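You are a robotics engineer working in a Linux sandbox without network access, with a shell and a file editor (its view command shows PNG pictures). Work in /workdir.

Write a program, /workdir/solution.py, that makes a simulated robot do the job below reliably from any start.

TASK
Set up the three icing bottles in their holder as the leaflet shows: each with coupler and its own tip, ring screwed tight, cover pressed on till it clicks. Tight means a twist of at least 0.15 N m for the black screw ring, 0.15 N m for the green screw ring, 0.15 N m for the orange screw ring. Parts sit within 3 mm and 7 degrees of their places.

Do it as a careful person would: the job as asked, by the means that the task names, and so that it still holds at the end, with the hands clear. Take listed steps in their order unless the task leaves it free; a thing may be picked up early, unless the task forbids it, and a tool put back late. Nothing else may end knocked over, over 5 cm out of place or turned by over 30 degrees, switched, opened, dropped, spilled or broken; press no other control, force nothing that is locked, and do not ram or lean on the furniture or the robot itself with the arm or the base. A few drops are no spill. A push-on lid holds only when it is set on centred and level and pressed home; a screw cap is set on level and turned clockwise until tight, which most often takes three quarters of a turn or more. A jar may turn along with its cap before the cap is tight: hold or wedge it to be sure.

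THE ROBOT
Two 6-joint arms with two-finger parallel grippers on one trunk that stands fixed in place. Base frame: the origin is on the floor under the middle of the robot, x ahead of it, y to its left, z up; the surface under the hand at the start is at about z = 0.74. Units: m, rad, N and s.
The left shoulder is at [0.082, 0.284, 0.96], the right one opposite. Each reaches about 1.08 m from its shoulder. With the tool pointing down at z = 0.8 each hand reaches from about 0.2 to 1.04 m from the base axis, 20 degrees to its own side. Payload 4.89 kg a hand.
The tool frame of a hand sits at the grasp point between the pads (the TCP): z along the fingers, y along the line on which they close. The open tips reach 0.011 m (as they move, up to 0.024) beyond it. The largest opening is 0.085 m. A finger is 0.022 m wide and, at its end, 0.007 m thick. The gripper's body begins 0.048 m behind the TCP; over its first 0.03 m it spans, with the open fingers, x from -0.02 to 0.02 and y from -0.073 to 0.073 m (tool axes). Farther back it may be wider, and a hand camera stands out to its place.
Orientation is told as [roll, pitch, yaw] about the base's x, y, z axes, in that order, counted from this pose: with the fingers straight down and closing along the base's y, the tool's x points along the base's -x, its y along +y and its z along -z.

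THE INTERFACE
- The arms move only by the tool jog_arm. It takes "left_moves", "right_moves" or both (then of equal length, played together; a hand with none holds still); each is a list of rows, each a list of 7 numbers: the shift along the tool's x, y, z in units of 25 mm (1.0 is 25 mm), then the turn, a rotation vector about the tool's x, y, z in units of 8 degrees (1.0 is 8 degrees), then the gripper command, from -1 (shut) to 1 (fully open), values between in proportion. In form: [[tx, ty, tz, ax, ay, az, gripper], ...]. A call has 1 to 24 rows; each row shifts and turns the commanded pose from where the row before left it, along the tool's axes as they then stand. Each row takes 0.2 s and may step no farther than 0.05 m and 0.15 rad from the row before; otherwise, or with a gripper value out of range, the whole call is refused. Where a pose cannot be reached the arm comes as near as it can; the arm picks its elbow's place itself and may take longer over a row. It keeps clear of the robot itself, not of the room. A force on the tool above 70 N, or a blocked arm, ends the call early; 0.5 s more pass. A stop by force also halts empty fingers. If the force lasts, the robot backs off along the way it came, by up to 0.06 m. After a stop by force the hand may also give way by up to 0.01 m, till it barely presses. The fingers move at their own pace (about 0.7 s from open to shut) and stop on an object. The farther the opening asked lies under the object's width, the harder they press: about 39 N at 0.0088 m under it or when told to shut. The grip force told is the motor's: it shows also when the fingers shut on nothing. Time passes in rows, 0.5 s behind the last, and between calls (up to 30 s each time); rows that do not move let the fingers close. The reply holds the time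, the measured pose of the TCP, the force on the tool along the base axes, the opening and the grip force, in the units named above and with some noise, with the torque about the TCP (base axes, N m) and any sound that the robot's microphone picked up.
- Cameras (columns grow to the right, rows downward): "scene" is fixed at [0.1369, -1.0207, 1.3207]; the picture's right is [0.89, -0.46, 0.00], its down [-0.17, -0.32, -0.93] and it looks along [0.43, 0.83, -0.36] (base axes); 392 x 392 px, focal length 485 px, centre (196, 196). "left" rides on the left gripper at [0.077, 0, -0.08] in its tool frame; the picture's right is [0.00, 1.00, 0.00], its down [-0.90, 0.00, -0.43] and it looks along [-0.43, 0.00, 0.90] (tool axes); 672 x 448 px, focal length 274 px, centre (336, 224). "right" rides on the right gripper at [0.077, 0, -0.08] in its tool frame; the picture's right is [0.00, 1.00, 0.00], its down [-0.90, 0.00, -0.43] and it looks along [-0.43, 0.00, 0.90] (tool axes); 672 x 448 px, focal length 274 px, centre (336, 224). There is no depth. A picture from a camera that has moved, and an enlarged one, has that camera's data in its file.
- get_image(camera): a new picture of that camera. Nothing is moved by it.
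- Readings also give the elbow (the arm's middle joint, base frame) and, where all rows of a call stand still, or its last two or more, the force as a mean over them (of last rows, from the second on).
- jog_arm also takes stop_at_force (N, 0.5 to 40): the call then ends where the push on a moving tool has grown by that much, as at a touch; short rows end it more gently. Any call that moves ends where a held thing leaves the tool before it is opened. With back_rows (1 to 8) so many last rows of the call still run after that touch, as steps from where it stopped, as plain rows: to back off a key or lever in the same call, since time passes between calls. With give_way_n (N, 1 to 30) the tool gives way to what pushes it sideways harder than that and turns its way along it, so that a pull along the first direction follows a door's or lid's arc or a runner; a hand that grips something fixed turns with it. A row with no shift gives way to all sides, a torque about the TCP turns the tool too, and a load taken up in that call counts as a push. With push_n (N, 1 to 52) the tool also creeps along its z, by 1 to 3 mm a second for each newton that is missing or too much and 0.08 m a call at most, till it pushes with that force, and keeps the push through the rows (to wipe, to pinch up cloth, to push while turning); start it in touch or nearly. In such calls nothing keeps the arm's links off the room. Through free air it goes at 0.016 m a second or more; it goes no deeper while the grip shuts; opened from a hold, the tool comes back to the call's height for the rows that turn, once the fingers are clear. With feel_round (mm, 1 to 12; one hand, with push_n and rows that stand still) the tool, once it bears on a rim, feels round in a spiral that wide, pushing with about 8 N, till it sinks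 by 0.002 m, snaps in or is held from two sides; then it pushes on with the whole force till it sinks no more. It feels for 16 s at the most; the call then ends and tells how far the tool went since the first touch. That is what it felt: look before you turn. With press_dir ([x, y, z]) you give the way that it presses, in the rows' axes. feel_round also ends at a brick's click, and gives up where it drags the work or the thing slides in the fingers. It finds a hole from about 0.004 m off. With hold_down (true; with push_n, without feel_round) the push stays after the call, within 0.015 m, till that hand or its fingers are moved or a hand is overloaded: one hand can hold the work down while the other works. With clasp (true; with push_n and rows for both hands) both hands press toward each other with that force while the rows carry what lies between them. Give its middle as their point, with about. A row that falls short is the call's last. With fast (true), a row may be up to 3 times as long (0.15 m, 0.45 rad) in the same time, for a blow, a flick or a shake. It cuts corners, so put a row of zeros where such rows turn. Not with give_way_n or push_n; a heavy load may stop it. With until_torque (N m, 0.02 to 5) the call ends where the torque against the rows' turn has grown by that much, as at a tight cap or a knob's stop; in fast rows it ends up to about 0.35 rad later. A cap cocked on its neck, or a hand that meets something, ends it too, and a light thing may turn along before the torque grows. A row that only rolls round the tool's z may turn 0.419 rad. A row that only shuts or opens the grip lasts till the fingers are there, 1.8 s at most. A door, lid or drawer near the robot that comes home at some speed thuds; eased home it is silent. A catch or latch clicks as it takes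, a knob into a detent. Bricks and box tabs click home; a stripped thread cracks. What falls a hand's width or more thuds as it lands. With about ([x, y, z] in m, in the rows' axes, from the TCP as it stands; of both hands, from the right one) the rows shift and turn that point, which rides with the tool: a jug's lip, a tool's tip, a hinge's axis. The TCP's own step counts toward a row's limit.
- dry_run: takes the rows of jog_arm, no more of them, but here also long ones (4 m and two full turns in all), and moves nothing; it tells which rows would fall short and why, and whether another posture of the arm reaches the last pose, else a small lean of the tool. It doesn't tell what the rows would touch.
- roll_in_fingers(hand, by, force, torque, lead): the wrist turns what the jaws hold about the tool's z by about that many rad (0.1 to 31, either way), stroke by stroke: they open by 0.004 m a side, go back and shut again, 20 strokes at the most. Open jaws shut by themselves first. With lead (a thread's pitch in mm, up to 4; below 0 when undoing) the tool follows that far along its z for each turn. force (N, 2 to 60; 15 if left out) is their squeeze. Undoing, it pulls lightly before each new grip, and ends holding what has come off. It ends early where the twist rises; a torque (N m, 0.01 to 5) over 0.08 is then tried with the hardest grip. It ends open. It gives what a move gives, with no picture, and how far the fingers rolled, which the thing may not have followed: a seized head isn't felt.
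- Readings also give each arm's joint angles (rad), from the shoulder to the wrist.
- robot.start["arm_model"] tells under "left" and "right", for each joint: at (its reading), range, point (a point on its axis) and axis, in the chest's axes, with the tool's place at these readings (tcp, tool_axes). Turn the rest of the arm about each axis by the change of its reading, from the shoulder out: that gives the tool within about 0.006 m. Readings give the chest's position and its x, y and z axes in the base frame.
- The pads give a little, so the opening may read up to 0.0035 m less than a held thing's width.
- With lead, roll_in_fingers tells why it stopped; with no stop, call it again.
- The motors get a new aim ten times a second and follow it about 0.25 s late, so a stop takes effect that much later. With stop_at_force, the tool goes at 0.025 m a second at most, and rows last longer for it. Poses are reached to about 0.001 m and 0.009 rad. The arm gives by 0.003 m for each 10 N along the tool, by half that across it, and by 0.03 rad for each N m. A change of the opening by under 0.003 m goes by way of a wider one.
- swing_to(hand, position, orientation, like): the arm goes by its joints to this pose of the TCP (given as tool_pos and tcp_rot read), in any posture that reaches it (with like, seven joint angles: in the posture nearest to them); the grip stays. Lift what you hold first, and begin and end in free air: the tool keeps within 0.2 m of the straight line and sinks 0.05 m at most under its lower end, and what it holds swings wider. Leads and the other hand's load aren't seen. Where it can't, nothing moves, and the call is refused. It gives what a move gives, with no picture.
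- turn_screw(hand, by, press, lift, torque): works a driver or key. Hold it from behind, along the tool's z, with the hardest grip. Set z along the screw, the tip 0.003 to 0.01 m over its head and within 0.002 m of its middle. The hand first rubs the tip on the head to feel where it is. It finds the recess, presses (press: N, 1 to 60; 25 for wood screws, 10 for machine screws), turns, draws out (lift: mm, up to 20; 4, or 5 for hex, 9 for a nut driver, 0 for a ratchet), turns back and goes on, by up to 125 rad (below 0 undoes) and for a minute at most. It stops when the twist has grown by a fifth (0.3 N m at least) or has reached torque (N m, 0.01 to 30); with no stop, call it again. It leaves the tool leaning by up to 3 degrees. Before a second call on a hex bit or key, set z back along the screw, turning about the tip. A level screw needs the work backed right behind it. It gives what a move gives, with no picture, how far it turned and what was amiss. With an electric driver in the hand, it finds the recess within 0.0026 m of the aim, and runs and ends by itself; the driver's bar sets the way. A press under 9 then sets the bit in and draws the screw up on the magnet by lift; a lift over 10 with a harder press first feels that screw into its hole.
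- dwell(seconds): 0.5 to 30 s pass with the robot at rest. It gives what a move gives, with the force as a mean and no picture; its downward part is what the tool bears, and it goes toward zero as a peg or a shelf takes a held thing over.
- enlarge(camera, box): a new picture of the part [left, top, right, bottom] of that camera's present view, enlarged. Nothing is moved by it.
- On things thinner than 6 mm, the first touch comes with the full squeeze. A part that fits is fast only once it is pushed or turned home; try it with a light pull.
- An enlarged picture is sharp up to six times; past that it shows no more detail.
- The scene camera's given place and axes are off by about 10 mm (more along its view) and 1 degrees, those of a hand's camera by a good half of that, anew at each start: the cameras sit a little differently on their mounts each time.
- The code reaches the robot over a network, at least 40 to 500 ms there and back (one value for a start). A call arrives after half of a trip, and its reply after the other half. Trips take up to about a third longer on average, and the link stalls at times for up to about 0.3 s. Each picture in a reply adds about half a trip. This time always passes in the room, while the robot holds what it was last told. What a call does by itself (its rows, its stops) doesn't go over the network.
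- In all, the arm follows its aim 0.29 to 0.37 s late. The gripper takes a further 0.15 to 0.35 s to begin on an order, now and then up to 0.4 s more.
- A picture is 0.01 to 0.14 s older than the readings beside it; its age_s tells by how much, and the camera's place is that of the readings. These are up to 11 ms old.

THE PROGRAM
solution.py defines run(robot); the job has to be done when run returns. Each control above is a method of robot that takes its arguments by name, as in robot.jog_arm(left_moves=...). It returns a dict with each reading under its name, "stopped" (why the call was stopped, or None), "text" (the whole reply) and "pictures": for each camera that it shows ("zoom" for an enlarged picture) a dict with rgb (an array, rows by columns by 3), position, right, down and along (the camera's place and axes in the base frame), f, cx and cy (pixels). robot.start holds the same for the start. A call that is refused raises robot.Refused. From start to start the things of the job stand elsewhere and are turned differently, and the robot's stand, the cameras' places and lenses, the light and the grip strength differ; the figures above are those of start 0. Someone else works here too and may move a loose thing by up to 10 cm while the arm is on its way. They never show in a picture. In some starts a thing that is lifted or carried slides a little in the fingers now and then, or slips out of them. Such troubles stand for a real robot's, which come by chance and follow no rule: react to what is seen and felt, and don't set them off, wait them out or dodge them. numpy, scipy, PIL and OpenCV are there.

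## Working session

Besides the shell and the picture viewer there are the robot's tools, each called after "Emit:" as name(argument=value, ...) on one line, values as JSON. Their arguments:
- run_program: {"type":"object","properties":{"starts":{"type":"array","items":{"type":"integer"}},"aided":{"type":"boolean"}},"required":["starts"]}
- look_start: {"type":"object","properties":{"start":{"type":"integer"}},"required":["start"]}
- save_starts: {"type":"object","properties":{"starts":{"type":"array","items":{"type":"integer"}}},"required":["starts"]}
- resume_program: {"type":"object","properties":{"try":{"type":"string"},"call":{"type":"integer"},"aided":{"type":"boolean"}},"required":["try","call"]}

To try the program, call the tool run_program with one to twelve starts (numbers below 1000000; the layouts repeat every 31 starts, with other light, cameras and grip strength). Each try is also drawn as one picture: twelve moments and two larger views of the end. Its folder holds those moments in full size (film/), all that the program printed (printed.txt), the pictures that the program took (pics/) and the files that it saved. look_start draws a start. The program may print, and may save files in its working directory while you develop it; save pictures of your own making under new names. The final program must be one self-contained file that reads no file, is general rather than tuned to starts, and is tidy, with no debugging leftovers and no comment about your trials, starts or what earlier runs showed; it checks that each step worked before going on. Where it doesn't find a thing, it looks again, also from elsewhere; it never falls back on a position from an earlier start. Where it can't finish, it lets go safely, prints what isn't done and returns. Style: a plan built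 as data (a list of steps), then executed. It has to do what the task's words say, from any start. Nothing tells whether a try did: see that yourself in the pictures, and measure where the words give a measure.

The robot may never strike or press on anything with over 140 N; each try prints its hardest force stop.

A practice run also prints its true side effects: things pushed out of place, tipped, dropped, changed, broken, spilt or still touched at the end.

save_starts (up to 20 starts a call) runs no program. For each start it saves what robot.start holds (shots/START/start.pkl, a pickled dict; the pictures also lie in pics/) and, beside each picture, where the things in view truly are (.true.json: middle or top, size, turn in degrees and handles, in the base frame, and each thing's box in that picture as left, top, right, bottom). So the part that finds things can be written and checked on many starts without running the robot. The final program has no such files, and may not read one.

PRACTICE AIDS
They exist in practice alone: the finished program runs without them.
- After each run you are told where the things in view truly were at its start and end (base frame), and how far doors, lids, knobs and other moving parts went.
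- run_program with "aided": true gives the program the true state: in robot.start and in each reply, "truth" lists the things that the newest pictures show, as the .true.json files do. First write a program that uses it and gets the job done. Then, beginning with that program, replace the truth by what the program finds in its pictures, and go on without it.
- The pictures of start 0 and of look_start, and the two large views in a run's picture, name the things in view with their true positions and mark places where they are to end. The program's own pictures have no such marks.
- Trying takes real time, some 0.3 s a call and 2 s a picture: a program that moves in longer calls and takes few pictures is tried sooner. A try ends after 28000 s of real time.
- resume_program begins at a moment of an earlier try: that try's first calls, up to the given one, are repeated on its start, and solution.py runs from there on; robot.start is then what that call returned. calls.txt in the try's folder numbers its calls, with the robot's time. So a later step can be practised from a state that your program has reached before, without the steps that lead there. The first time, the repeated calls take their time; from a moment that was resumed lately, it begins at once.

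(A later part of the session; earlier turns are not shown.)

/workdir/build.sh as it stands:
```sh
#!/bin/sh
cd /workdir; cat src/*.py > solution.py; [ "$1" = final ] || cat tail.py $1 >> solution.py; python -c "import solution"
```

Emit:
run_program(starts=[0,1,17,19,20,22,25,30], aided=true)

```text
start 0: the program ran to its end; ended at 2427 s after 1243 calls; force stops 0; side effects: none; picture: runs/028_start0/film.png
truly, at the start (base frame, m): bottle holder middle [0.758, 0.044, 0.768], turned -88.0 degrees; black icing bottle middle [0.796, 0.518, 0.762], turned -114.0 degrees; tip coupler middle [0.611, -0.056, 0.763], turned 37.0 degrees; silver round tip middle [0.642, -0.246, 0.769], turned 180.0 degrees; green icing bottle middle [0.59, 0.218, 0.798], turned 17.0 degrees; tip coupler middle [0.72, 0.351, 0.763], turned 85.0 degrees; gold grass tip middle [0.82, -0.306, 0.765], turned -97.0 degrees; orange icing bottle middle [0.797, 0.355, 0.798], turned 110.0 degrees; tip coupler middle [0.885, 0.097, 0.763], turned -179.0 degrees; pink star tip middle [0.75, -0.246, 0.769], turned -21.0 degrees; black screw ring middle [0.609, -0.194, 0.763], turned 157.0 degrees; black tip cover middle [0.548, -0.172, 0.757], turned 45.0 degrees; green screw ring middle [0.707, -0.327, 0.763], turned -161.0 degrees; green tip cover middle [0.953, -0.088, 0.757], turned -14.0 degrees; orange screw ring middle [0.591, 0.01, 0.763], turned 61.0 degrees; orange tip cover middle [0.87, -0.321, 0.769], turned 119.0 degrees
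truly, at the end (base frame, m): bottle holder middle [0.758, 0.044, 0.768], turned -88.0 degrees; black icing bottle middle [0.755, 0.128, 0.806], turned 93.0 degrees; green icing bottle middle [0.758, 0.043, 0.806], turned 2.0 degrees; gold grass tip middle [0.759, 0.043, 0.867], turned -40.0 degrees; orange icing bottle middle [0.761, -0.041, 0.806], turned 3.0 degrees; pink star tip middle [0.761, -0.041, 0.871], turned -28.0 degrees; black screw ring middle [0.755, 0.128, 0.853], turned 156.0 degrees; black tip cover middle [0.755, 0.128, 0.875], turned 42.0 degrees; green screw ring middle [0.758, 0.043, 0.853], turned -175.0 degrees; green tip cover middle [0.758, 0.043, 0.875], turned 14.0 degrees; orange screw ring middle [0.761, -0.041, 0.853], turned 41.0 degrees; orange tip cover middle [0.761, -0.041, 0.875], turned 96.0 degrees

start 1: the program ran to its end; ended at 2152 s after 1169 calls; force stops 0; side effects: none; picture: runs/028_start1/film.png
truly, at the start (base frame, m): bottle holder middle [0.627, -0.18, 0.768], turned -177.0 degrees; black icing bottle middle [0.58, 0.211, 0.798], turned -11.0 degrees; tip coupler middle [0.76, 0.236, 0.763], turned 142.0 degrees; silver round tip middle [0.522, -0.328, 0.769], turned 72.0 degrees; green icing bottle middle [0.739, 0.052, 0.798], turned 56.0 degrees; tip coupler middle [0.587, 0.31, 0.753], turned -108.0 degrees; gold grass tip middle [0.522, -0.476, 0.765], turned -109.0 degrees; orange icing bottle middle [0.511, 0.093, 0.798], turned -59.0 degrees; tip coupler middle [0.808, -0.062, 0.753], turned -98.0 degrees; pink star tip middle [0.77, -0.329, 0.769], turned -116.0 degrees; black screw ring middle [0.808, -0.217, 0.758], turned 12.0 degrees; black tip cover middle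 [0.445, -0.202, 0.757], turned 98.0 degrees; green screw ring middle [0.712, -0.028, 0.763], turned -14.0 degrees; green tip cover middle [0.593, -0.341, 0.769], turned -31.0 degrees; orange screw ring middle [0.499, -0.086, 0.763], turned -26.0 degrees; orange tip cover middle [0.583, -0.407, 0.769], turned -77.0 degrees
truly, at the end (base frame, m): bottle holder middle [0.627, -0.18, 0.768], turned -177.0 degrees; black icing bottle middle [0.712, -0.176, 0.806], turned 3.0 degrees; tip coupler middle [0.712, -0.175, 0.855], turned -21.0 degrees; silver round tip middle [0.711, -0.175, 0.871], turned -33.0 degrees; green icing bottle middle [0.627, -0.18, 0.806], turned 3.0 degrees; orange icing bottle middle [0.544, -0.184, 0.806], turned -87.0 degrees; tip coupler middle [0.544, -0.185, 0.855], turned 44.0 degrees; pink star tip middle [0.544, -0.184, 0.871], turned -131.0 degrees; black screw ring middle [0.888, -0.234, 0.761], turned 53.0 degrees; black tip cover middle [0.445, -0.202, 0.757], turned 98.0 degrees; green screw ring middle [0.627, -0.18, 0.853], turned -43.0 degrees; green tip cover middle [0.627, -0.18, 0.875], turned -32.0 degrees; orange tip cover middle [0.583, -0.407, 0.769], turned -77.0 degrees

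start 17: the program ran to its end; ended at 2479 s after 1063 calls; force stops 0; side effects: none; picture: runs/028_start17/film.png
truly, at the start (base frame, m): bottle holder middle [0.756, 0.054, 0.768], turned -90.0 degrees; black icing bottle middle [0.938, 0.182, 0.777], turned -104.0 degrees; tip coupler middle [0.815, 0.255, 0.763], turned 34.0 degrees; silver round tip middle [0.855, -0.049, 0.769], turned 127.0 degrees; green icing bottle middle [0.727, 0.23, 0.798], turned -83.0 degrees; tip coupler middle [0.847, 0.051, 0.763], turned -109.0 degrees; gold grass tip middle [0.83, -0.177, 0.765], turned -106.0 degrees; orange icing bottle middle [0.844, 0.446, 0.798], turned 25.0 degrees; tip coupler middle [0.592, 0.153, 0.763], turned -1.0 degrees; pink star tip middle [0.641, 0.019, 0.769], turned -7.0 degrees; black screw ring middle [0.568, -0.17, 0.763], turned 57.0 degrees; black tip cover middle [0.792, -0.116, 0.769], turned 172.0 degrees; green screw ring middle [0.639, -0.271, 0.763], turned -169.0 degrees; green tip cover middle [0.672, -0.063, 0.769], turned 92.0 degrees; orange screw ring middle [0.715, -0.248, 0.763], turned 165.0 degrees; orange tip cover middle [0.882, -0.102, 0.769], turned 34.0 degrees
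truly, at the end (base frame, m): bottle holder middle [0.756, 0.054, 0.768], turned -90.0 degrees; black icing bottle middle [0.756, 0.138, 0.806], turned -179.0 degrees; green icing bottle middle [0.756, 0.054, 0.806], turned -90.0 degrees; gold grass tip middle [0.756, 0.054, 0.867], turned -120.0 degrees; orange icing bottle middle [0.756, -0.031, 0.806], turned 91.0 degrees; pink star tip middle [0.757, -0.031, 0.871], turned -16.0 degrees; black screw ring middle [0.756, 0.138, 0.853], turned -14.0 degrees; black tip cover middle [0.756, 0.138, 0.875], turned 104.0 degrees; green screw ring middle [0.756, 0.054, 0.853], turned 122.0 degrees; green tip cover middle [0.756, 0.054, 0.875], turned 97.0 degrees; orange screw ring middle [0.756, -0.031, 0.853], turned 151.0 degrees; orange tip cover middle [0.756, -0.031, 0.875], turned -58.0 degrees

start 19: the program ran to its end; ended at 2066 s after 1047 calls; force stops 0; side effects: none; picture: runs/028_start19/film.png
truly, at the start (base frame, m): bottle holder middle [0.625, -0.134, 0.768], turned -82.0 degrees; black icing bottle middle [0.528, 0.055, 0.798], turned 144.0 degrees; tip coupler middle [0.495, -0.024, 0.763], turned 9.0 degrees; silver round tip middle [0.791, -0.263, 0.769], turned -43.0 degrees; green icing bottle middle [0.792, 0.023, 0.798], turned 20.0 degrees; tip coupler middle [0.78, 0.328, 0.763], turned 127.0 degrees; gold grass tip middle [0.813, -0.13, 0.753], turned 20.0 degrees; orange icing bottle middle [0.493, 0.24, 0.798], turned 29.0 degrees; tip coupler middle [0.543, 0.318, 0.763], turned 79.0 degrees; pink star tip middle [0.721, 0.148, 0.769], turned -177.0 degrees; black screw ring middle [0.536, -0.395, 0.758], turned -82.0 degrees; black tip cover middle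 [0.468, -0.216, 0.769], turned -132.0 degrees; green screw ring middle [0.808, -0.042, 0.758], turned -84.0 degrees; green tip cover middle [0.718, -0.38, 0.769], turned 39.0 degrees; orange screw ring middle [0.723, 0.036, 0.763], turned 71.0 degrees; orange tip cover middle [0.515, -0.141, 0.769], turned -97.0 degrees
truly, at the end (base frame, m): bottle holder middle [0.625, -0.134, 0.768], turned -82.0 degrees; black icing bottle middle [0.615, -0.05, 0.806], turned -173.0 degrees; silver round tip middle [0.615, -0.05, 0.871], turned -109.0 degrees; green icing bottle middle [0.625, -0.134, 0.806], turned 7.0 degrees; tip coupler middle [0.636, -0.217, 0.855], turned 129.0 degrees; gold grass tip middle [0.625, -0.134, 0.867], turned 17.0 degrees; orange icing bottle middle [0.636, -0.217, 0.806], turned 8.0 degrees; pink star tip middle [0.636, -0.217, 0.871], turned 59.0 degrees; black screw ring middle [0.615, -0.05, 0.853], turned -157.0 degrees; black tip cover middle [0.615, -0.05, 0.875], turned -69.0 degrees; green screw ring middle [0.625, -0.134, 0.853], turned -100.0 degrees; green tip cover middle [0.625, -0.134, 0.875], turned 45.0 degrees; orange screw ring middle [0.636, -0.217, 0.853], turned -146.0 degrees; orange tip cover middle [0.636, -0.217, 0.875], turned -91.0 degrees

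start 20: the program ran to its end; ended at 2190 s after 1022 calls; force stops 1, the hardest at 70 N; side effects: none; picture: runs/028_start20/film.png
truly, at the start (base frame, m): bottle holder middle [0.68, -0.092, 0.768], turned -90.0 degrees; black icing bottle middle [0.842, 0.241, 0.798], turned -77.0 degrees; tip coupler middle [0.862, -0.057, 0.751], turned -121.0 degrees; silver round tip middle [0.801, -0.289, 0.769], turned 149.0 degrees; green icing bottle middle [0.787, 0.153, 0.798], turned 155.0 degrees; tip coupler middle [0.749, 0.214, 0.763], turned 43.0 degrees; gold grass tip middle [0.531, -0.106, 0.765], turned -133.0 degrees; orange icing bottle middle [0.784, 0.084, 0.798], turned -79.0 degrees; tip coupler middle [0.529, 0.068, 0.763], turned -28.0 degrees; pink star tip middle [0.791, -0.117, 0.769], turned -146.0 degrees; black screw ring middle [0.535, -0.211, 0.763], turned -118.0 degrees; black tip cover middle [0.709, -0.401, 0.769], turned -63.0 degrees; green screw ring middle [0.86, -0.316, 0.757], turned 51.0 degrees; green tip cover middle [0.567, -0.437, 0.769], turned -18.0 degrees; orange screw ring middle [0.741, -0.315, 0.763], turned -100.0 degrees; orange tip cover middle [0.749, -0.504, 0.757], turned 124.0 degrees
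truly, at the end (base frame, m): bottle holder middle [0.68, -0.092, 0.768], turned -90.0 degrees; black icing bottle middle [0.68, -0.008, 0.806], turned -90.0 degrees; silver round tip middle [0.68, -0.008, 0.871], turned 175.0 degrees; green icing bottle middle [0.681, -0.093, 0.806], turned 180.0 degrees; gold grass tip middle [0.68, -0.092, 0.867], turned -124.0 degrees; orange icing bottle middle [0.681, -0.176, 0.806], turned 0.0 degrees; pink star tip middle [0.681, -0.176, 0.871], turned -176.0 degrees; black screw ring middle [0.68, -0.008, 0.853], turned -138.0 degrees; black tip cover middle [0.68, -0.008, 0.875], turned -57.0 degrees; green screw ring middle [0.681, -0.093, 0.853], turned 52.0 degrees; green tip cover middle [0.681, -0.093, 0.875], turned -16.0 degrees; orange screw ring middle [0.681, -0.176, 0.853], turned -113.0 degrees; orange tip cover middle [0.681, -0.176, 0.875], turned 41.0 degrees

start 22: the program ran to its end; ended at 1977 s after 1012 calls; force stops 0; side effects: none; picture: runs/028_start22/film.png
truly, at the start (base frame, m): bottle holder middle [0.575, 0.123, 0.768], turned -134.0 degrees; black icing bottle middle [0.559, 0.373, 0.798], turned 51.0 degrees; tip coupler middle [0.766, 0.469, 0.763], turned 50.0 degrees; silver round tip middle [0.847, -0.191, 0.747], turned -120.0 degrees; green icing bottle middle [0.712, 0.362, 0.798], turned -84.0 degrees; tip coupler middle [0.735, 0.003, 0.763], turned -58.0 degrees; gold grass tip middle [0.739, -0.24, 0.765], turned 147.0 degrees; orange icing bottle middle [0.488, 0.357, 0.798], turned 8.0 degrees; tip coupler middle [0.759, 0.174, 0.763], turned 174.0 degrees; pink star tip middle [0.503, -0.072, 0.769], turned -32.0 degrees; black screw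 ring middle [0.451, -0.136, 0.758], turned -160.0 degrees; black tip cover middle [0.63, -0.079, 0.769], turned 0.0 degrees; green screw ring middle [0.57, -0.178, 0.763], turned -130.0 degrees; green tip cover middle [0.475, -0.245, 0.769], turned -175.0 degrees; orange screw ring middle [0.784, -0.062, 0.763], turned -19.0 degrees; orange tip cover middle [0.6, -0.347, 0.757], turned 11.0 degrees
truly, at the end (base frame, m): bottle holder middle [0.575, 0.123, 0.768], turned -134.0 degrees; black icing bottle middle [0.634, 0.182, 0.806], turned -44.0 degrees; green icing bottle middle [0.575, 0.122, 0.806], turned -44.0 degrees; orange icing bottle middle [0.516, 0.063, 0.806], turned 137.0 degrees; pink star tip middle [0.516, 0.063, 0.871], turned -33.0 degrees; black screw ring middle [0.633, 0.182, 0.853], turned -176.0 degrees; black tip cover middle [0.633, 0.182, 0.875], turned 0.0 degrees; green screw ring middle [0.575, 0.122, 0.853], turned 150.0 degrees; green tip cover middle [0.575, 0.122, 0.875], turned 105.0 degrees; orange screw ring middle [0.516, 0.063, 0.853], turned 31.0 degrees; orange tip cover middle [0.516, 0.063, 0.875], turned -177.0 degrees

start 25: the program ran to its end; ended at 2098 s after 1112 calls; force stops 0; side effects: none; picture: runs/028_start25/film.png
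truly, at the start (base frame, m): bottle holder middle [0.807, 0.124, 0.768], turned -87.0 degrees; black icing bottle middle [0.851, 0.343, 0.798], turned -23.0 degrees; tip coupler middle [0.538, 0.268, 0.751], turned -7.0 degrees; silver round tip middle [0.628, -0.469, 0.747], turned 93.0 degrees; green icing bottle middle [0.683, 0.25, 0.798], turned 58.0 degrees; tip coupler middle [0.59, 0.172, 0.763], turned -53.0 degrees; gold grass tip middle [0.628, -0.052, 0.765], turned -180.0 degrees; orange icing bottle middle [0.628, 0.093, 0.798], turned 175.0 degrees; tip coupler middle [0.722, 0.143, 0.763], turned -36.0 degrees; pink star tip middle [0.82, -0.287, 0.769], turned 174.0 degrees; black screw ring middle [0.906, -0.372, 0.758], turned -168.0 degrees; black tip cover middle [0.835, -0.233, 0.769], turned -86.0 degrees; green screw ring middle [0.651, -0.115, 0.763], turned -86.0 degrees; green tip cover middle [0.542, -0.192, 0.757], turned 133.0 degrees; orange screw ring middle [0.66, -0.352, 0.763], turned -125.0 degrees; orange tip cover middle [0.816, -0.183, 0.769], turned 29.0 degrees
truly, at the end (base frame, m): bottle holder middle [0.808, 0.124, 0.768], turned -87.0 degrees; black icing bottle middle [0.803, 0.208, 0.806], turned 4.0 degrees; green icing bottle middle [0.808, 0.124, 0.806], turned 94.0 degrees; orange icing bottle middle [0.812, 0.04, 0.806], turned 93.0 degrees; pink star tip middle [0.812, 0.04, 0.871], turned -161.0 degrees; black screw ring middle [0.803, 0.208, 0.853], turned -173.0 degrees; black tip cover middle [0.803, 0.208, 0.875], turned -98.0 degrees; green screw ring middle [0.808, 0.124, 0.853], turned -107.0 degrees; green tip cover middle [0.808, 0.124, 0.875], turned 179.0 degrees; orange screw ring middle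 [0.812, 0.04, 0.853], turned -142.0 degrees; orange tip cover middle [0.812, 0.04, 0.875], turned 23.0 degrees

start 30: the program ran to its end; ended at 2079 s after 942 calls; force stops 0; side effects: none; picture: runs/028_start30/film.png
truly, at the start (base frame, m): bottle holder middle [0.742, -0.002, 0.768], turned -94.0 degrees; black icing bottle middle [0.814, 0.29, 0.798], turned -149.0 degrees; tip coupler middle [0.918, 0.063, 0.763], turned 169.0 degrees; silver round tip middle [0.693, -0.325, 0.769], turned 146.0 degrees; green icing bottle middle [1.034, 0.296, 0.762], turned 24.0 degrees; tip coupler middle [0.589, 0.072, 0.751], turned -93.0 degrees; gold grass tip middle [0.781, -0.356, 0.765], turned -9.0 degrees; orange icing bottle middle [0.657, 0.341, 0.798], turned 114.0 degrees; tip coupler middle [0.768, 0.39, 0.763], turned 173.0 degrees; pink star tip middle [0.92, -0.268, 0.769], turned -6.0 degrees; black screw ring middle [0.606, -0.304, 0.759], turned -16.0 degrees; black tip cover middle [0.769, -0.262, 0.769], turned -113.0 degrees; green screw ring middle [0.605, -0.15, 0.759], turned 161.0 degrees; green tip cover middle [0.861, -0.073, 0.769], turned 174.0 degrees; orange screw ring middle [0.957, -0.157, 0.758], turned -76.0 degrees; orange tip cover middle [0.892, -0.132, 0.769], turned 158.0 degrees
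truly, at the end (base frame, m): bottle holder middle [0.742, -0.002, 0.768], turned -94.0 degrees; black icing bottle middle [0.747, 0.082, 0.806], turned 178.0 degrees; tip coupler middle [0.747, 0.082, 0.855], turned 109.0 degrees; silver round tip middle [0.747, 0.082, 0.871], turned 167.0 degrees; green icing bottle middle [0.742, -0.002, 0.806], turned -3.0 degrees; tip coupler middle [0.742, -0.003, 0.855], turned -97.0 degrees; gold grass tip middle [0.742, -0.003, 0.867], turned -6.0 degrees; orange icing bottle middle [0.737, -0.086, 0.806], turned 86.0 degrees; tip coupler middle [0.737, -0.086, 0.855], turned 159.0 degrees; pink star tip middle [0.737, -0.086, 0.871], turned -18.0 degrees; black screw ring middle [0.747, 0.082, 0.853], turned -27.0 degrees; black tip cover middle [0.747, 0.082, 0.875], turned -110.0 degrees; green screw ring middle [0.742, -0.002, 0.853], turned 65.0 degrees; green tip cover middle [0.742, -0.002, 0.875], turned -155.0 degrees; orange screw ring middle [0.737, -0.086, 0.853], turned -89.0 degrees; orange tip cover middle [0.737, -0.086, 0.875], turned 153.0 degrees
```

```bash
cd /workdir && ./build.sh final; for d in runs/028*; do echo == $d $(grep -c DROP $d/o.txt) drops; grep -v "^[.t#g!-] " $d/o.txt | grep -v "was stopped on its way\|has slipped" | uniq -c | grep -v "DROP\| 1 reseat" | cut -c6-120; done
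```

```text
== runs/028_start0 13 drops
 2 reseat black ring
== runs/028_start1 10 drops
 1 fit the gold grass tip: the coupler for the green bottle is not clear
 4 fit the black ring: the black ring is not to be seen
 1 FAILED fit the black ring
 4 fit the orange ring: the orange ring is not to be seen
 1 FAILED fit the orange ring
== runs/028_start17 12 drops
 1 fit the silver round tip: the silver round tip has moved
== runs/028_start19 11 drops
== runs/028_start20 10 drops
 1 fit the green bottle: the green bottle has moved
 1 fit the green bottle: the fingers missed the green bottle
 3 reseat black ring
== runs/028_start22 11 drops
== runs/028_start25 12 drops
 2 reseat green bottle
 1 fit the silver round tip: the silver round tip has moved
== runs/028_start30 10 drops
 1 fit the gold grass tip: the fingers missed the gold grass tip
```

```bash
cd /workdir && wc -l src/*.py solution.py && grep -n '^!' runs/028_start20/o.txt | head; ls runs | tail -12
```

```text
   308 src/a_core.py
   154 src/b_shapes.py
   298 src/c_view.py
   376 src/d_scene.py
   349 src/e_plan.py
   399 src/f_job.py
  1884 solution.py
  3768 total
96:! c129 p50 273s jog_arm l {} [716.3 -10.4 936.7] F[0.5 -0.5 -0.3] M[0.01 -0.02 0.0] w50.4  thud 
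128:! c165 p66 342s jog_arm l {} [819.0 41.2 856.2] F[0.0 -0.3 2.8] M[0.1 -0.03 -0.01] w60.2   stopped in row 9 (left hand): the force on the tool passed its limit at 70 N (the readings are from after the stop); the commanded pose is now the measured one
139:! c176 p71 361s jog_arm l {'stop_at_force': 8} [817.9 40.9 829.6] F[-0.5 0.2 0.1] M[0.01 -0.01 -0.01] w60.2   stopped in row 3 (left hand): the force on the tool changed by as much as was asked; the commanded pose now lies on the row's line, as far along as the tool got
354:! c397 p138 800s jog_arm l {} [614.0 -70.8 932.2] F[0.0 0.4 -0.3] M[0.0 0.04 -0.03] w32.4  thud 
699:! c744 p207 1465s roll_in_fingers r {'by': 8} [680.6 -8.2 871.5] F[0.1 1.0 -0.6] M[-0.01 -0.02 0.0] w54.3 2.758  the twist at the wrist rose to the torque asked for
768:! c813 p225 1677s roll_in_fingers l {'by': 8} [680.4 -92.0 870.5] F[-0.8 1.2 -0.4] M[0.01 0.01 0.04] w54.8 2.251  the twist at the wrist rose to the torque asked for
818:! c864 p238 1859s roll_in_fingers r {'by': 8} [680.4 -176.0 871.5] F[0.7 -0.1 0.5] M[0.02 0.0 0.01] w55.0 2.932  the twist at the wrist rose to the torque asked for
838:! c885 p245 1898s jog_arm r {} [681.8 -50.7 942.5] F[-0.3 0.5 -0.5] M[0.0 0.02 -0.01] w35.8  thud 
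892:! c944 p265 2043s jog_arm l {'push_n': 4} [680.6 -8.4 884.3] F[0.2 -0.6 3.1] M[0.05 0.01 0.03] w30.8  snap 
926:! c979 p275 2105s jog_arm r {'push_n': 4} [681.2 -92.5 884.4] F[-0.3 0.0 4.6] M[0.04 0.05 -0.02] w29.9  snap 
024_start11
025_start29
026_start11
027_start29
028_start0
028_start1
028_start17
028_start19
028_start20
028_start22
028_start25
028_start30
```

```bash
cd /workdir && cat src/f_job.py
```

```text
# ---------------------------------------------------------------- looking

def need(result, complaint):
    """Passes a result on, unless it tells of a failure."""
    if result is None or isinstance(result, (bool, np.bool_)) and not result:
        raise Trouble(complaint)
    return result


class Looker:
    """Moves the arms through free air, one at a time, and keeps the scene up to date."""
    GLANCES = ((0.52, 0.35, 0.15), (0.52, 0.05, 0.15), (0.68, 0.10, 0.10))    # x, y, pitch
    ROUND = ((0.30, 1.5, 0.1), (0.22, 1.3, 0.6), (0.22, 0, 0), (0.30, 0, 0.65),
             (0.22, -1.3, 0.6), (0.30, -1.5, 0.1))                            # distance, yaw, pitch
    OVERVIEW, CLOSE_UP = (0.29, 0, 0.28), (0.20, 0, 0.05)

    def __init__(self, robot, scene):
        self.robot, self.scene = robot, scene
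        self.arms = [Arm(robot, name) for name in ("left", "right")]

    def arm_near(self, point):
        return min((arm for arm in self.arms if arm.side * point[1] > -0.2),
                   key=lambda arm: length(arm.pose.p - point))

    def travel(self, arm, goal):
        corners = need(Room(self.scene, arm).route(goal), "the arm has no clear way")
        need(arm.move(*corners), "the arm was stopped on its way")

    def park(self, arm):
        if length(arm.pose.p - parking(arm.side).p) > 0.02:
            self.travel(arm, parking(arm.side))

    def go(self, arm, goal):
        self.park(next(other for other in self.arms if other is not arm))
        self.travel(arm, goal)

    def picture(self, arm, part=None):
        """A view from where the hand is, enlarged round a part if one is given."""
        if part:
            lens = self.robot.start["pictures"][arm.name]
            x, y, z = (arm.pose @ arm.mount).local(part.centre)
            half = (part.shape.radius + 0.022) * np.array([1.5, 1])
            box = ([x, y] + np.array([-half, half])) * lens["f"] / z + [lens["cx"], lens["cy"]]
            box = np.clip(box, 0, lens["rgb"].shape[1::-1]).astype(int).ravel().tolist()
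            picture = self.robot.enlarge(camera=arm.name, box=box)["pictures"]["zoom"]
        else:
            picture = self.robot.get_image(camera=arm.name)["pictures"][arm.name]
        view = View(picture, arm.pose, arm.mount, arm.opening)
        if arm.load and not (part and part.name == arm.load.name):
            arm.carried().hide_in(view)
        return view

    def visit(self, arm, stops, part=None):
        """Views from those stops (target, distance, yaw, pitch) that the empty hand can reach."""
        arm.asked_opening = FULL_OPENING
        room, views = Room(self.scene, arm), []
        for tool in filter(None, (room.viewpoint(*stop) for stop in stops)):
            self.go(arm, tool)
            views.append(self.picture(arm, part))
        return views

    def glance(self, arm):
        """Views from high above everything, taken before anything is known."""
        views = []
        for x, y, pitch in self.GLANCES:
            tool = Pose(np.array([x, arm.side * y, 1.12]), tool_axes(0, pitch))
            need(arm.move(tool), "the arm was stopped on its way")
            views.append(self.picture(arm))
            views[-1].place(arm.mount, margin=0.008)
        need(arm.move(parking(arm.side)), "the arm was stopped on its way")
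        return views

    def sweep(self, arm):
        """Views of the arm's half of the table."""
        outward = (-0.13, 0.02, 0.17)
        rows = ((0.08, outward), (0.25, outward[::-1]), (0.42, outward))
        return self.visit(arm, [(self.scene.board + [x, arm.side * y, 0], *self.OVERVIEW)
                                for y, row in rows for x in row])

    def survey(self):
        """Finds the board, the leaflet, the holder and the parts, and calibrates the cameras."""
        scene = self.scene
        for arm in self.arms:
            high = Pose(np.r_[arm.pose.p[:2], max(arm.pose.p[2], 1.0)], arm.pose.R)
            need(arm.move(high, parking(arm.side)), "the arm was stopped on its way")
        glances = [self.glance(arm) for arm in self.arms]
        views = sum(glances, [])
        scene.spot_fixtures(views, spot_holder(views))
        views = []
        for arm, own in zip(self.arms, glances):
            middle = scene.holder.p - HOLDER.HEIGHT / 2 * UP
            own += self.visit(arm, [(middle, distance, arm.side * yaw, pitch)
                                    for distance, yaw, pitch in self.ROUND]) + self.sweep(arm)
            arm.mount, scene.holder = calibrate(own, scene.holder)
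            need(agreement(HOLDER, scene.holder, own)[0] > scene.SURE, "the holder is not clear")
            views += own
        scene.spot_fixtures(views, scene.holder)
        scene.find(scene.parts, views)

    def look_around(self, spot):
        """Views of the surroundings of a spot."""
        shifts = 0.07 * np.array([[-1, 1, 0], [1, 1, 0], [0, 0, 0], [1, -1, 0], [-1, -1, 0]])
        return self.visit(self.arm_near(spot), [(np.r_[spot[:2], BOARD_Z] + shift, *self.OVERVIEW)
                                                for shift in shifts])

    def inspect(self, arm, part):
        """Measures a part from two sides; tells whether it is about where it was thought to be."""
        views = self.visit(arm, [(part.centre + [0, side * arm.side * 0.055, 0], *self.CLOSE_UP)
                                 for side in (1, -1)], part)
        return len(views) > 0 and self.scene.track(part, views)

    def search_near(self, spot):
        """Seeks the loose parts anew that were last seen near a spot."""
        near = [part for part in self.scene.loose_parts()
                if length((part.centre - spot)[:2]) < 0.11]
        self.scene.find(near, self.look_around(spot))

    def locate(self, part):
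        """Measures a part closely; if it is gone, seeks it nearby, on the bottles, everywhere."""
        def seen_at(pose):
            part.pose = pose
            return pose is not None and self.inspect(self.arm_near(part.centre), part)

        if seen_at(part.pose):
            return
        if part.pose:
            self.search_near(part.centre)
        if any(map(seen_at, [part.pose, *self.scene.open_seats(part), None])):
            return
        views = [view for arm in self.arms for view in self.sweep(arm)]
        self.scene.find([other for other in self.scene.parts if not other.seated], views)
        need(seen_at(part.pose), f"the {part.name} is not to be seen")

    def check_holder(self, arm):
        """Measures the holder from where the hand is; if it is gone, seeks it."""
        scene = self.scene
        if scene.track_holder([self.picture(arm)], scene.holder):
            return
        room, views = Room(scene, arm), []
        for x, y in ((0.06, 0.1), (0.06, -0.1), (-0.06, -0.1), (-0.06, 0.1), (0, 0)):
            tool = room.viewpoint(scene.holder.p + [x, y, 0], 0.38, 0, 0.28)
            self.go(arm, need(tool, "there is no view of the holder"))
            views.append(self.picture(arm))
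        need(scene.track_holder(views, orient_holder(views, spot_holder(views))),
             "the holder is not to be seen")


# ---------------------------------------------------------------- handling

class Worker(Looker):
    """The steps of the job; each checks its result and raises Trouble if it did not work."""
    HOVER = 0.05
    TOUCH_FORCE, SEATING_FORCE, SNAP_FORCE = 8, 4, 12
    PROBES = 1.1 * MM * np.array([[0, 0], [1, 0], [-1, 0], [0, 1], [0, -1], [0, 0]])
    TORQUE, LEAD = 0.23, 2.5

    def lower(self, arm, *poses, tolerance=MM):
        """Comes to the last pose gently and precisely; tells whether nothing was in the way."""
        if not arm.move(*poses, stop_at_force=self.TOUCH_FORCE):
            return False
        arm.settle(poses[-1], tolerance)
        return True

    def take_hold(self, grasp):
        """Comes down from above a grasp and closes; backs off if the thing is not felt there."""
        arm = grasp.arm
        if self.lower(arm, grasp.above(self.HOVER), grasp.tool):
            arm.grip(grasp.width - grasp.squeeze)
            if arm.holds(grasp.width):
                return True
            arm.grip(grasp.opening)
        arm.move(grasp.above(self.HOVER))
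        return False

    def release(self, arm):
        """Opens the fingers and rises clear of what they held."""
        if arm.load:
            arm.load.pose, arm.load = arm.carried().pose, None
        arm.grip(arm.opening + RELEASE_PLAY)
        arm.move(arm.pose.shifted(self.HOVER * UP), step=0.02)

    def check_hold(self, arm):
        """Measures how the load sits in the fingers."""
        part, tool = arm.carried(), arm.pose
        need(arm.holds(held_width(part, arm.hold)), f"the {part.name} has slipped")
        pose = self.scene.track_held(part, self.picture(arm, part), tool)
        arm.hold = tool.inverse() @ need(pose, f"the {part.name} has slipped")

    def pick(self, part):
        """Takes a part up; gives the grasp, or None if the fingers have no room."""
        scene = self.scene
        self.locate(part)
        grasp = plan_grasp(scene, self.arms, part)
        if not grasp:
            return None
        arm = grasp.arm
        arm.asked_opening = grasp.opening
        self.go(arm, grasp.above(self.HOVER))
        need(scene.still_there(part, self.picture(arm, part)), f"the {part.name} has moved")
        part.grasps.append(grasp)
        if not self.take_hold(grasp):
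            self.search_near(part.centre)
            raise Trouble(f"the fingers missed the {part.name}")
        arm.load, arm.hold, part.pose = part, centred(part, arm.pose.inverse() @ part.pose), None
        need(arm.move(grasp.above(self.HOVER), step=0.02), f"the {part.name} did not come up")
        return grasp

    def put_down(self, arm):
        """Puts the load on a free spot, upright if it can be, within reach of its pocket's arm."""
        scene, part = self.scene, arm.load
        takers = self.serving(part.slot) or self.arms
        tool = need(plan_set_down(scene, arm, takers), "there is no free spot")
        self.go(arm, tool.shifted(self.HOVER * UP))
        arm.move(tool, stop_at_force=self.SEATING_FORCE)
        self.release(arm)

    def is_home(self, part):
        """Whether a part went all the way down or, if it is a cover, has clicked."""
        return self.robot.clicked() if part.kind.name == "cover" else part.pressed

    def work_in(self, arm, part, tool):
        """Presses a held part home, trying a little to each side if it catches."""
        for probe in self.PROBES:
            need(arm.holds(part.kind.width), f"the {part.name} has slipped")
            aim = tool.shifted([*probe, part.kind.entry + 3 * MM])
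            if self.lower(arm, aim, tolerance=0.3 * MM):
                arm.press(self.SEATING_FORCE)
                part.pressed = arm.pose.p[2] - tool.p[2] < part.kind.short
                if part.pressed and not self.is_home(part):
                    arm.press(self.SNAP_FORCE)
            if self.is_home(part):
                return True
        return False

    def insert(self, arm):
        """Lowers the load into its place; tells whether it went down all the way."""
        scene, part, kind = self.scene, arm.load, arm.load.kind
        tool = need(plan_seating(scene, arm, part, arm.hold), "the hand has no room at the holder")
        self.go(arm, tool.shifted((kind.entry + self.HOVER) * UP))
        self.check_holder(arm)
        if length((scene.seat(part).p - arm.carried().pose.p)[:2]) > 0.015:
            return False
        if guide := scene.guide(part):
            need(scene.track(guide, [self.picture(arm, guide)]), f"the {guide.name} is not clear")
        self.check_hold(arm)
        tool = spun_like(part.shape, scene.seat(part), arm.carried().pose) @ arm.hold.inverse()
        return arm.move(tool.shifted((kind.entry + 0.04) * UP)) and self.work_in(arm, part, tool)

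    def bring(self, part):
        """Carries a part to its place or, if it cannot go there yet, to a better spot."""
        hemmed_in = f"the fingers have no room at the {part.name}"
        grasp = self.pick(part) or self.pick(need(self.scene.neighbour(part), hemmed_in))
        arm = need(grasp, hemmed_in).arm
        for _ in range(2 if grasp.direct and arm.load is part else 0):
            if self.insert(arm):
                break
        if self.scene.near_place(arm.carried()):
            self.release(arm)
        else:
            self.put_down(arm)

    def reach_over(self, part, askew=0 * UP):
        """Holds the open fingers over a part's place; gives the grasp that would hold it there."""
        scene, kind, before = self.scene, part.kind, self.scene.seat(part)
        arm = need(min(self.serving(part.slot), key=lambda arm: length(arm.pose.p - before.p),
                       default=None), "the holder is out of reach")
        hold = waist_grip(kind, kind.waists[0], kind.bite).inverse()
        tool = need(plan_seating(scene, arm, part, hold, askew), "the hand has no room")
        arm.asked_opening = kind.width + RELEASE_PLAY
        self.go(arm, tool.shifted((kind.entry + self.HOVER) * UP))
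        self.check_holder(arm)
        need(length(scene.seat(part).p - before.p) < 1.5 * MM, "the holder has moved")
        return Grasp(arm, tool, kind.width, arm.asked_opening)

    def reseat(self, part):
        """Closes on a part that sits askew in its place, which centres it, and sets it in anew."""
        off = part.centre - self.scene.seat(part).world(part.shape.middle)
        grasp = self.reach_over(part, unit(off * [1, 1, 0]))
        for rise in (max(off[2], 2 * MM), 0):
            if self.take_hold(replace(grasp, tool=grasp.tool.shifted(rise * UP))):
                self.work_in(grasp.arm, part, grasp.tool.shifted(max(rise - off[2], 0) * UP))
                self.release(grasp.arm)
                return

    def fit(self, part):
        """Looks and acts in turn until a part is seen in its place."""
        for _ in range(6):
            self.fetch_holder()
            self.locate(part)
            if self.is_home(part) and self.scene.confirm(part):
                self.robot.sounds = ""
                return
            part.pressed = False
            if self.scene.near_place(part):
                self.reseat(part)
            else:
                self.bring(part)
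            if self.is_home(part):
                part.pose = spun_like(part.shape, self.scene.seat(part), part.pose)
        raise Trouble(f"the {part.name} is not in its place yet")

    def serving(self, slot):
        return [arm for arm in self.arms if serves(arm, self.scene.pocket(slot))]

    def fetch_holder(self):
        """Draws the holder nearer if a pocket is beyond the arms' reach."""
        scene = self.scene
        if all(map(self.serving, SLOTS)):
            return
        shift = need(plan_holder_shift(scene, self.arms), "the holder has no room to come nearer")
        grasp = need(plan_holder_grasp(scene, self.arms), "the holder is out of reach")
        arm, before = grasp.arm, scene.holder
        arm.asked_opening = grasp.opening
        self.go(arm, Room(scene, arm).within_reach(grasp.above(0.1)))
        self.check_holder(arm)
        need(length(scene.holder.p - before.p) < 2 * MM, "the holder has moved")
        need(self.take_hold(grasp), "the fingers missed the holder")
        arm.move(grasp.tool.shifted(shift), stop_at_force=20)
        scene.move_holder(scene.holder.shifted((arm.pose.p - grasp.tool.p) * [1, 1, 0]))
        self.release(arm)
        self.go(arm, grasp.above(0.1).shifted(shift))
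        self.check_holder(arm)

    def tighten(self, ring):
        """Screws a ring down until the wrist feels the torque; the pocket holds the bottle."""
        grasp = self.reach_over(ring)
        arm = grasp.arm
        tool = Pose(np.r_[ring.pose.p[:2], grasp.tool.p[2] - THREAD_TRAVEL / 2], grasp.tool.R)
        need(self.lower(arm, tool.shifted(self.HOVER * UP)), "the hand has no room")
        tight = any(self.lower(arm, tool) and arm.roll(8, self.TORQUE, self.LEAD) for _ in range(5))
        arm.grip(grasp.opening)
        arm.move(arm.pose.shifted(self.HOVER * UP))
        need(tight, f"the {ring.name} does not get tight")
        ring.pose = self.scene.seat(ring, THREAD_TRAVEL)
        need(self.inspect(arm, ring) and self.scene.confirm(ring, THREAD_TRAVEL),
             f"the {ring.name} has not gone down its thread")

    def let_go(self):
        """Leaves no load in a hand: puts it down, or notes that it has fallen."""
        for arm in self.arms:
            if arm.load and arm.read("gripper_force") > 3:
                self.put_down(arm)
            elif part := arm.load:
                self.release(arm)
                part.pose = self.scene.landing(part)

    def clear_hands(self):
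        self.let_go()
        for arm in self.arms:
            self.park(arm)


# ---------------------------------------------------------------- the plan

@dataclass(frozen=True)
class Step:
    words: str
    action: callable
    parts: tuple = ()
    attempts: int = 6


def make_plan(scene):
    """The leaflet's steps in their order."""
    plan = [Step("find the holder and the parts", Worker.survey, attempts=3)]
    for kind, slot in itertools.product(KINDS, SLOTS):
        part = scene.part(kind, slot)
        plan.append(Step(f"fit the {part.name}", Worker.fit, (part,)))
        if kind == "ring":
            plan.append(Step(f"screw the {part.name} tight", Worker.tighten, (part,)))
    return plan


LAST_STEP = Step("take the hands away", Worker.clear_hands, attempts=3)


def execute(worker, step):
    """Tries a step until it works; tells whether it did."""
    for _ in range(step.attempts):
        try:
            worker.let_go()
            step.action(worker, *step.parts)
            return True
        except (Trouble, worker.robot.Refused) as trouble:
            print(f"{step.words}: {trouble}")
    return False


def run(robot):
    worker = Worker(Listener(robot), Scene(all_parts()))
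    undone = list(itertools.dropwhile(lambda step: execute(worker, step), make_plan(worker.scene)))
    if not execute(worker, LAST_STEP):
        undone.append(LAST_STEP)
    for step in undone:
        print(f"Not done: {step.words}")
    if not undone:
        print("All three bottles are set up.")
```

```bash
cd /workdir && sed -n 85,150p runs/028_start20/o.txt | cut -c1-200
```

```text
t c118 p47 249s track green bottle True 2 0.77 0.78 [786.9 153.0 752.0] t0.0 d[-0.2 -0.1 0.0]   TRUE green icing  [0.1 -0.0 0.0] t0
. c119 p47 252s jog_arm l {} [782.1 209.0 898.6] F[-0.5 -0.1 -0.7] M[0.02 0.03 -0.01] w85.1   
. c121 p48 255s jog_arm l {} [783.2 97.4 898.4] F[0.4 0.0 0.2] M[0.03 -0.04 0.02] w85.1   
t c122 p49 255s track green bottle True 2 0.75 0.79 [786.7 153.0 752.0] t0.0 d[-0.2 0.0 -0.0]   TRUE green icing  [0.3 -0.0 0.0] t0
g c122 p49 255s grasp green bottle left direct=True lean0 hold-0 open60 [786.7 153.0 818.1]
. c123 p49 261s jog_arm l {} [786.8 152.3 869.8] F[0.8 0.3 0.4] M[-0.01 0.0 0.0] w60.2   
t c124 p50 261s still True 0.78  TRUE green icing  [0.3 -0.0 0.0] t0
. c125 p50 265s jog_arm l {'stop_at_force': 8} [786.9 152.6 818.2] F[0.6 -0.5 0.2] M[0.0 0.04 -0.02] w60.2   
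. c126 p50 266s swing_to l {} [787.0 152.6 818.4] F[-0.1 -0.8 -0.9] M[0.01 0.0 -0.01] w60.2    err[0.3 -0.4 0.3]
. c127 p50 268s jog_arm l {} [787.1 153.3 818.6] F[0.1 0.2 -0.1] M[0.01 0.03 0.01] w43.9   
. c128 p50 270s jog_arm l {} [786.0 152.9 868.6] F[-0.2 -0.4 -0.9] M[0.02 0.0 0.03] w43.9   
! c129 p50 273s jog_arm l {} [716.3 -10.4 936.7] F[0.5 -0.5 -0.3] M[0.01 -0.02 0.0] w50.4  thud 
. c130 p50 274s jog_arm l {} [716.3 -10.3 936.8] F[-0.6 0.2 0.0] M[0.01 0.01 -0.05] w38.4   
DROP way green bottle [716.3 -10.3 936.8]
fit the green bottle: the arm was stopped on its way
. c131 p50 276s jog_arm l {} [716.3 -10.3 936.8] F[-0.1 0.9 -0.2] M[0.0 0.02 0.02] w54.5   
. c132 p50 278s jog_arm l {} [716.4 -10.2 987.2] F[-0.4 -0.3 -0.8] M[-0.01 0.03 0.03] w54.5   
. c133 p50 281s jog_arm l {} [711.7 44.0 929.4] F[0.9 0.3 -0.2] M[0.02 0.0 -0.01] w85.1   
. c135 p51 284s jog_arm l {} [710.6 -67.1 932.6] F[-0.1 0.1 -1.0] M[0.01 0.0 -0.04] w85.1   
t c136 p52 284s track green bottle False 2 0.01 0.01 max0.00 [715.9 -10.6 783.8] t0.0 d[0.0 0.0 0.0]   TRUE black icing  [-35.9 2.6 -23.8] t0
. c137 p52 291s jog_arm l {} [649.9 61.0 939.8] F[-0.1 -0.7 -0.3] M[0.01 -0.02 0.01] w85.1   
. c139 p53 294s jog_arm l {} [790.8 60.6 941.1] F[-0.5 -0.8 0.8] M[0.01 -0.01 -0.01] w85.1   
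. c141 p54 297s jog_arm l {} [720.1 -11.2 940.8] F[0.7 0.1 1.0] M[0.02 -0.05 0.0] w85.1   
. c143 p55 300s jog_arm l {} [760.3 -81.3 938.5] F[-1.0 0.5 0.0] M[0.03 -0.02 0.0] w85.1   
. c145 p56 302s jog_arm l {} [649.7 -80.3 938.9] F[-0.2 0.7 0.0] M[0.02 -0.03 0.01] w85.1   
t c146 p57 302s find 5 2cpu [('green bottle', '[757.3 57.9 773.8] t90.0')]
. c147 p57 309s jog_arm l {} [798.4 108.6 886.1] F[0.2 -0.5 0.0] M[0.0 0.01 0.0] w85.1   
. c149 p58 312s jog_arm l {} [800.0 -2.2 884.9] F[0.2 -0.1 0.4] M[-0.03 0.0 0.06] w85.1   
t c150 p59 312s track green bottle True 2 0.70 0.71 [757.0 57.4 773.8] t90.0 d[-0.3 -0.5 0.0]   TRUE green icing  [0.3 -0.5 0.2] t90
. c151 p59 315s jog_arm l {} [796.7 107.2 885.3] F[-0.1 0.4 0.0] M[-0.02 0.03 0.03] w85.1   
. c153 p60 318s jog_arm l {} [799.8 -2.8 884.8] F[-0.4 -0.3 0.5] M[0.0 -0.04 -0.01] w85.1   
t c154 p61 318s track green bottle True 2 0.69 0.69 max0.41 [757.0 57.3 773.8] t90.0 d[0.0 -0.1 -0.0]   TRUE green icing  [0.2 -0.3 0.2] t90
g c154 p61 318s grasp green bottle left direct=False lean10 hold-80 open60 [820.3 50.4 788.2]
. c155 p61 324s jog_arm l {} [820.3 50.6 839.8] F[0.4 0.2 4.7] M[0.11 -0.07 0.02] w63.4   
t c156 p62 324s still False 0.33  TRUE green icing  [-0.8 -7.3 0.2] t90
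fit the green bottle: the green bottle has moved
. c157 p62 327s jog_arm l {} [798.3 107.8 883.0] F[-0.3 0.0 -0.4] M[-0.01 0.0 0.02] w85.0   
. c159 p63 330s jog_arm l {} [798.2 -2.5 884.7] F[-1.4 0.4 0.7] M[0.0 -0.05 0.01] w85.0   
t c160 p64 330s track green bottle True 2 0.34 0.40 max0.75 [757.2 55.5 773.8] t90.0 d[0.2 -1.8 -0.0]   TRUE green icing  [0.1 0.4 0.2] t90
. c161 p64 334s jog_arm l {} [797.9 100.0 885.3] F[-1.0 -0.4 0.6] M[-0.04 -0.03 -0.01] w85.0   
. c163 p65 337s jog_arm l {} [797.5 -10.7 885.1] F[-0.5 0.1 1.1] M[-0.01 -0.02 0.0] w85.0   
t c164 p66 337s track green bottle True 2 0.74 0.78 [757.4 55.9 773.8] t90.0 d[0.1 0.3 -0.0]   TRUE green icing  [-0.0 0.2 0.2] t90
g c164 p66 337s grasp green bottle left direct=False lean10 hold-80 open60 [818.2 40.8 782.9]
! c165 p66 342s jog_arm l {} [819.0 41.2 856.2] F[0.0 -0.3 2.8] M[0.1 -0.03 -0.01] w60.2   stopped in row 9 (left hand): the force on the tool passed its limit at 70 N (the readings are from after the
fit the green bottle: the arm was stopped on its way
. c166 p66 344s jog_arm l {} [797.7 99.5 884.2] F[-0.1 -0.8 0.8] M[0.0 0.02 -0.02] w85.4   
. c168 p67 347s jog_arm l {} [798.8 -10.2 885.3] F[0.7 0.1 1.1] M[-0.01 -0.01 -0.01] w85.4   
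t c169 p68 347s track green bottle True 2 0.75 0.75 [757.3 55.8 773.8] t90.0 d[-0.1 -0.1 -0.0]   TRUE green icing  [0.1 0.2 0.2] t90
. c170 p68 350s jog_arm l {} [797.1 99.8 884.9] F[-0.3 0.5 0.3] M[0.01 0.02 -0.01] w85.4   
. c172 p69 353s jog_arm l {} [798.2 -10.3 885.1] F[-0.1 -0.2 -0.1] M[-0.02 0.03 0.01] w85.4   
t c173 p70 353s track green bottle True 2 0.75 0.78 [757.3 55.8 773.8] t90.0 d[0.1 0.0 -0.0]   TRUE green icing  [0.0 0.2 0.2] t90
g c173 p70 353s grasp green bottle left direct=False lean10 hold-80 open60 [818.2 40.8 782.9]
. c174 p70 358s jog_arm l {} [817.7 40.0 834.0] F[-0.4 -1.1 5.8] M[0.15 -0.08 -0.04] w60.7   
t c175 p71 358s still True 0.78  TRUE green icing  [0.0 0.2 0.2] t90
! c176 p71 361s jog_arm l {'stop_at_force': 8} [817.9 40.9 829.6] F[-0.5 0.2 0.1] M[0.01 -0.01 -0.01] w60.2   stopped in row 3 (left hand): the force on the tool changed by as much as was asked; the c
. c177 p71 362s jog_arm l {} [818.0 41.8 833.9] F[0.3 -0.3 -0.2] M[0.02 0.02 -0.02] w60.2   
. c178 p71 365s jog_arm l {} [735.6 113.4 939.1] F[-1.0 -0.1 0.7] M[-0.01 -0.02 -0.02] w85.3   
. c180 p72 368s jog_arm l {} [847.3 116.6 939.6] F[-0.2 -0.6 0.4] M[-0.03 0.02 -0.01] w85.3   
. c182 p73 371s jog_arm l {} [790.8 44.2 939.9] F[0.1 0.3 0.3] M[0.01 0.02 0.0] w85.3   
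. c184 p74 374s jog_arm l {} [815.7 -25.2 930.7] F[0.3 0.0 0.0] M[0.02 -0.03 -0.01] w85.3   
. c186 p75 377s jog_arm l {} [737.2 -25.5 940.5] F[0.3 0.5 0.9] M[-0.03 0.0 0.0] w85.3   
t c187 p76 377s find 5 3cpu [('green bottle', '[757.2 55.6 773.8] t90.0'), ('orange bottle', '[819.9 105.4 752.0] t0.0')]
fit the green bottle: the fingers missed the green bottle
. c188 p76 383s jog_arm l {} [797.9 100.7 885.2] F[0.7 -0.4 -0.1] M[-0.03 0.01 0.0] w85.3   
. c190 p77 386s jog_arm l {} [798.0 -11.0 886.7] F[0.2 0.4 -0.3] M[-0.03 0.02 0.0] w85.3   
t c191 p78 386s track green bottle True 2 0.73 0.80 [757.1 55.5 773.8] t90.0 d[-0.1 -0.0 -0.0]   TRUE green icing  [0.2 0.4 0.2] t90
```

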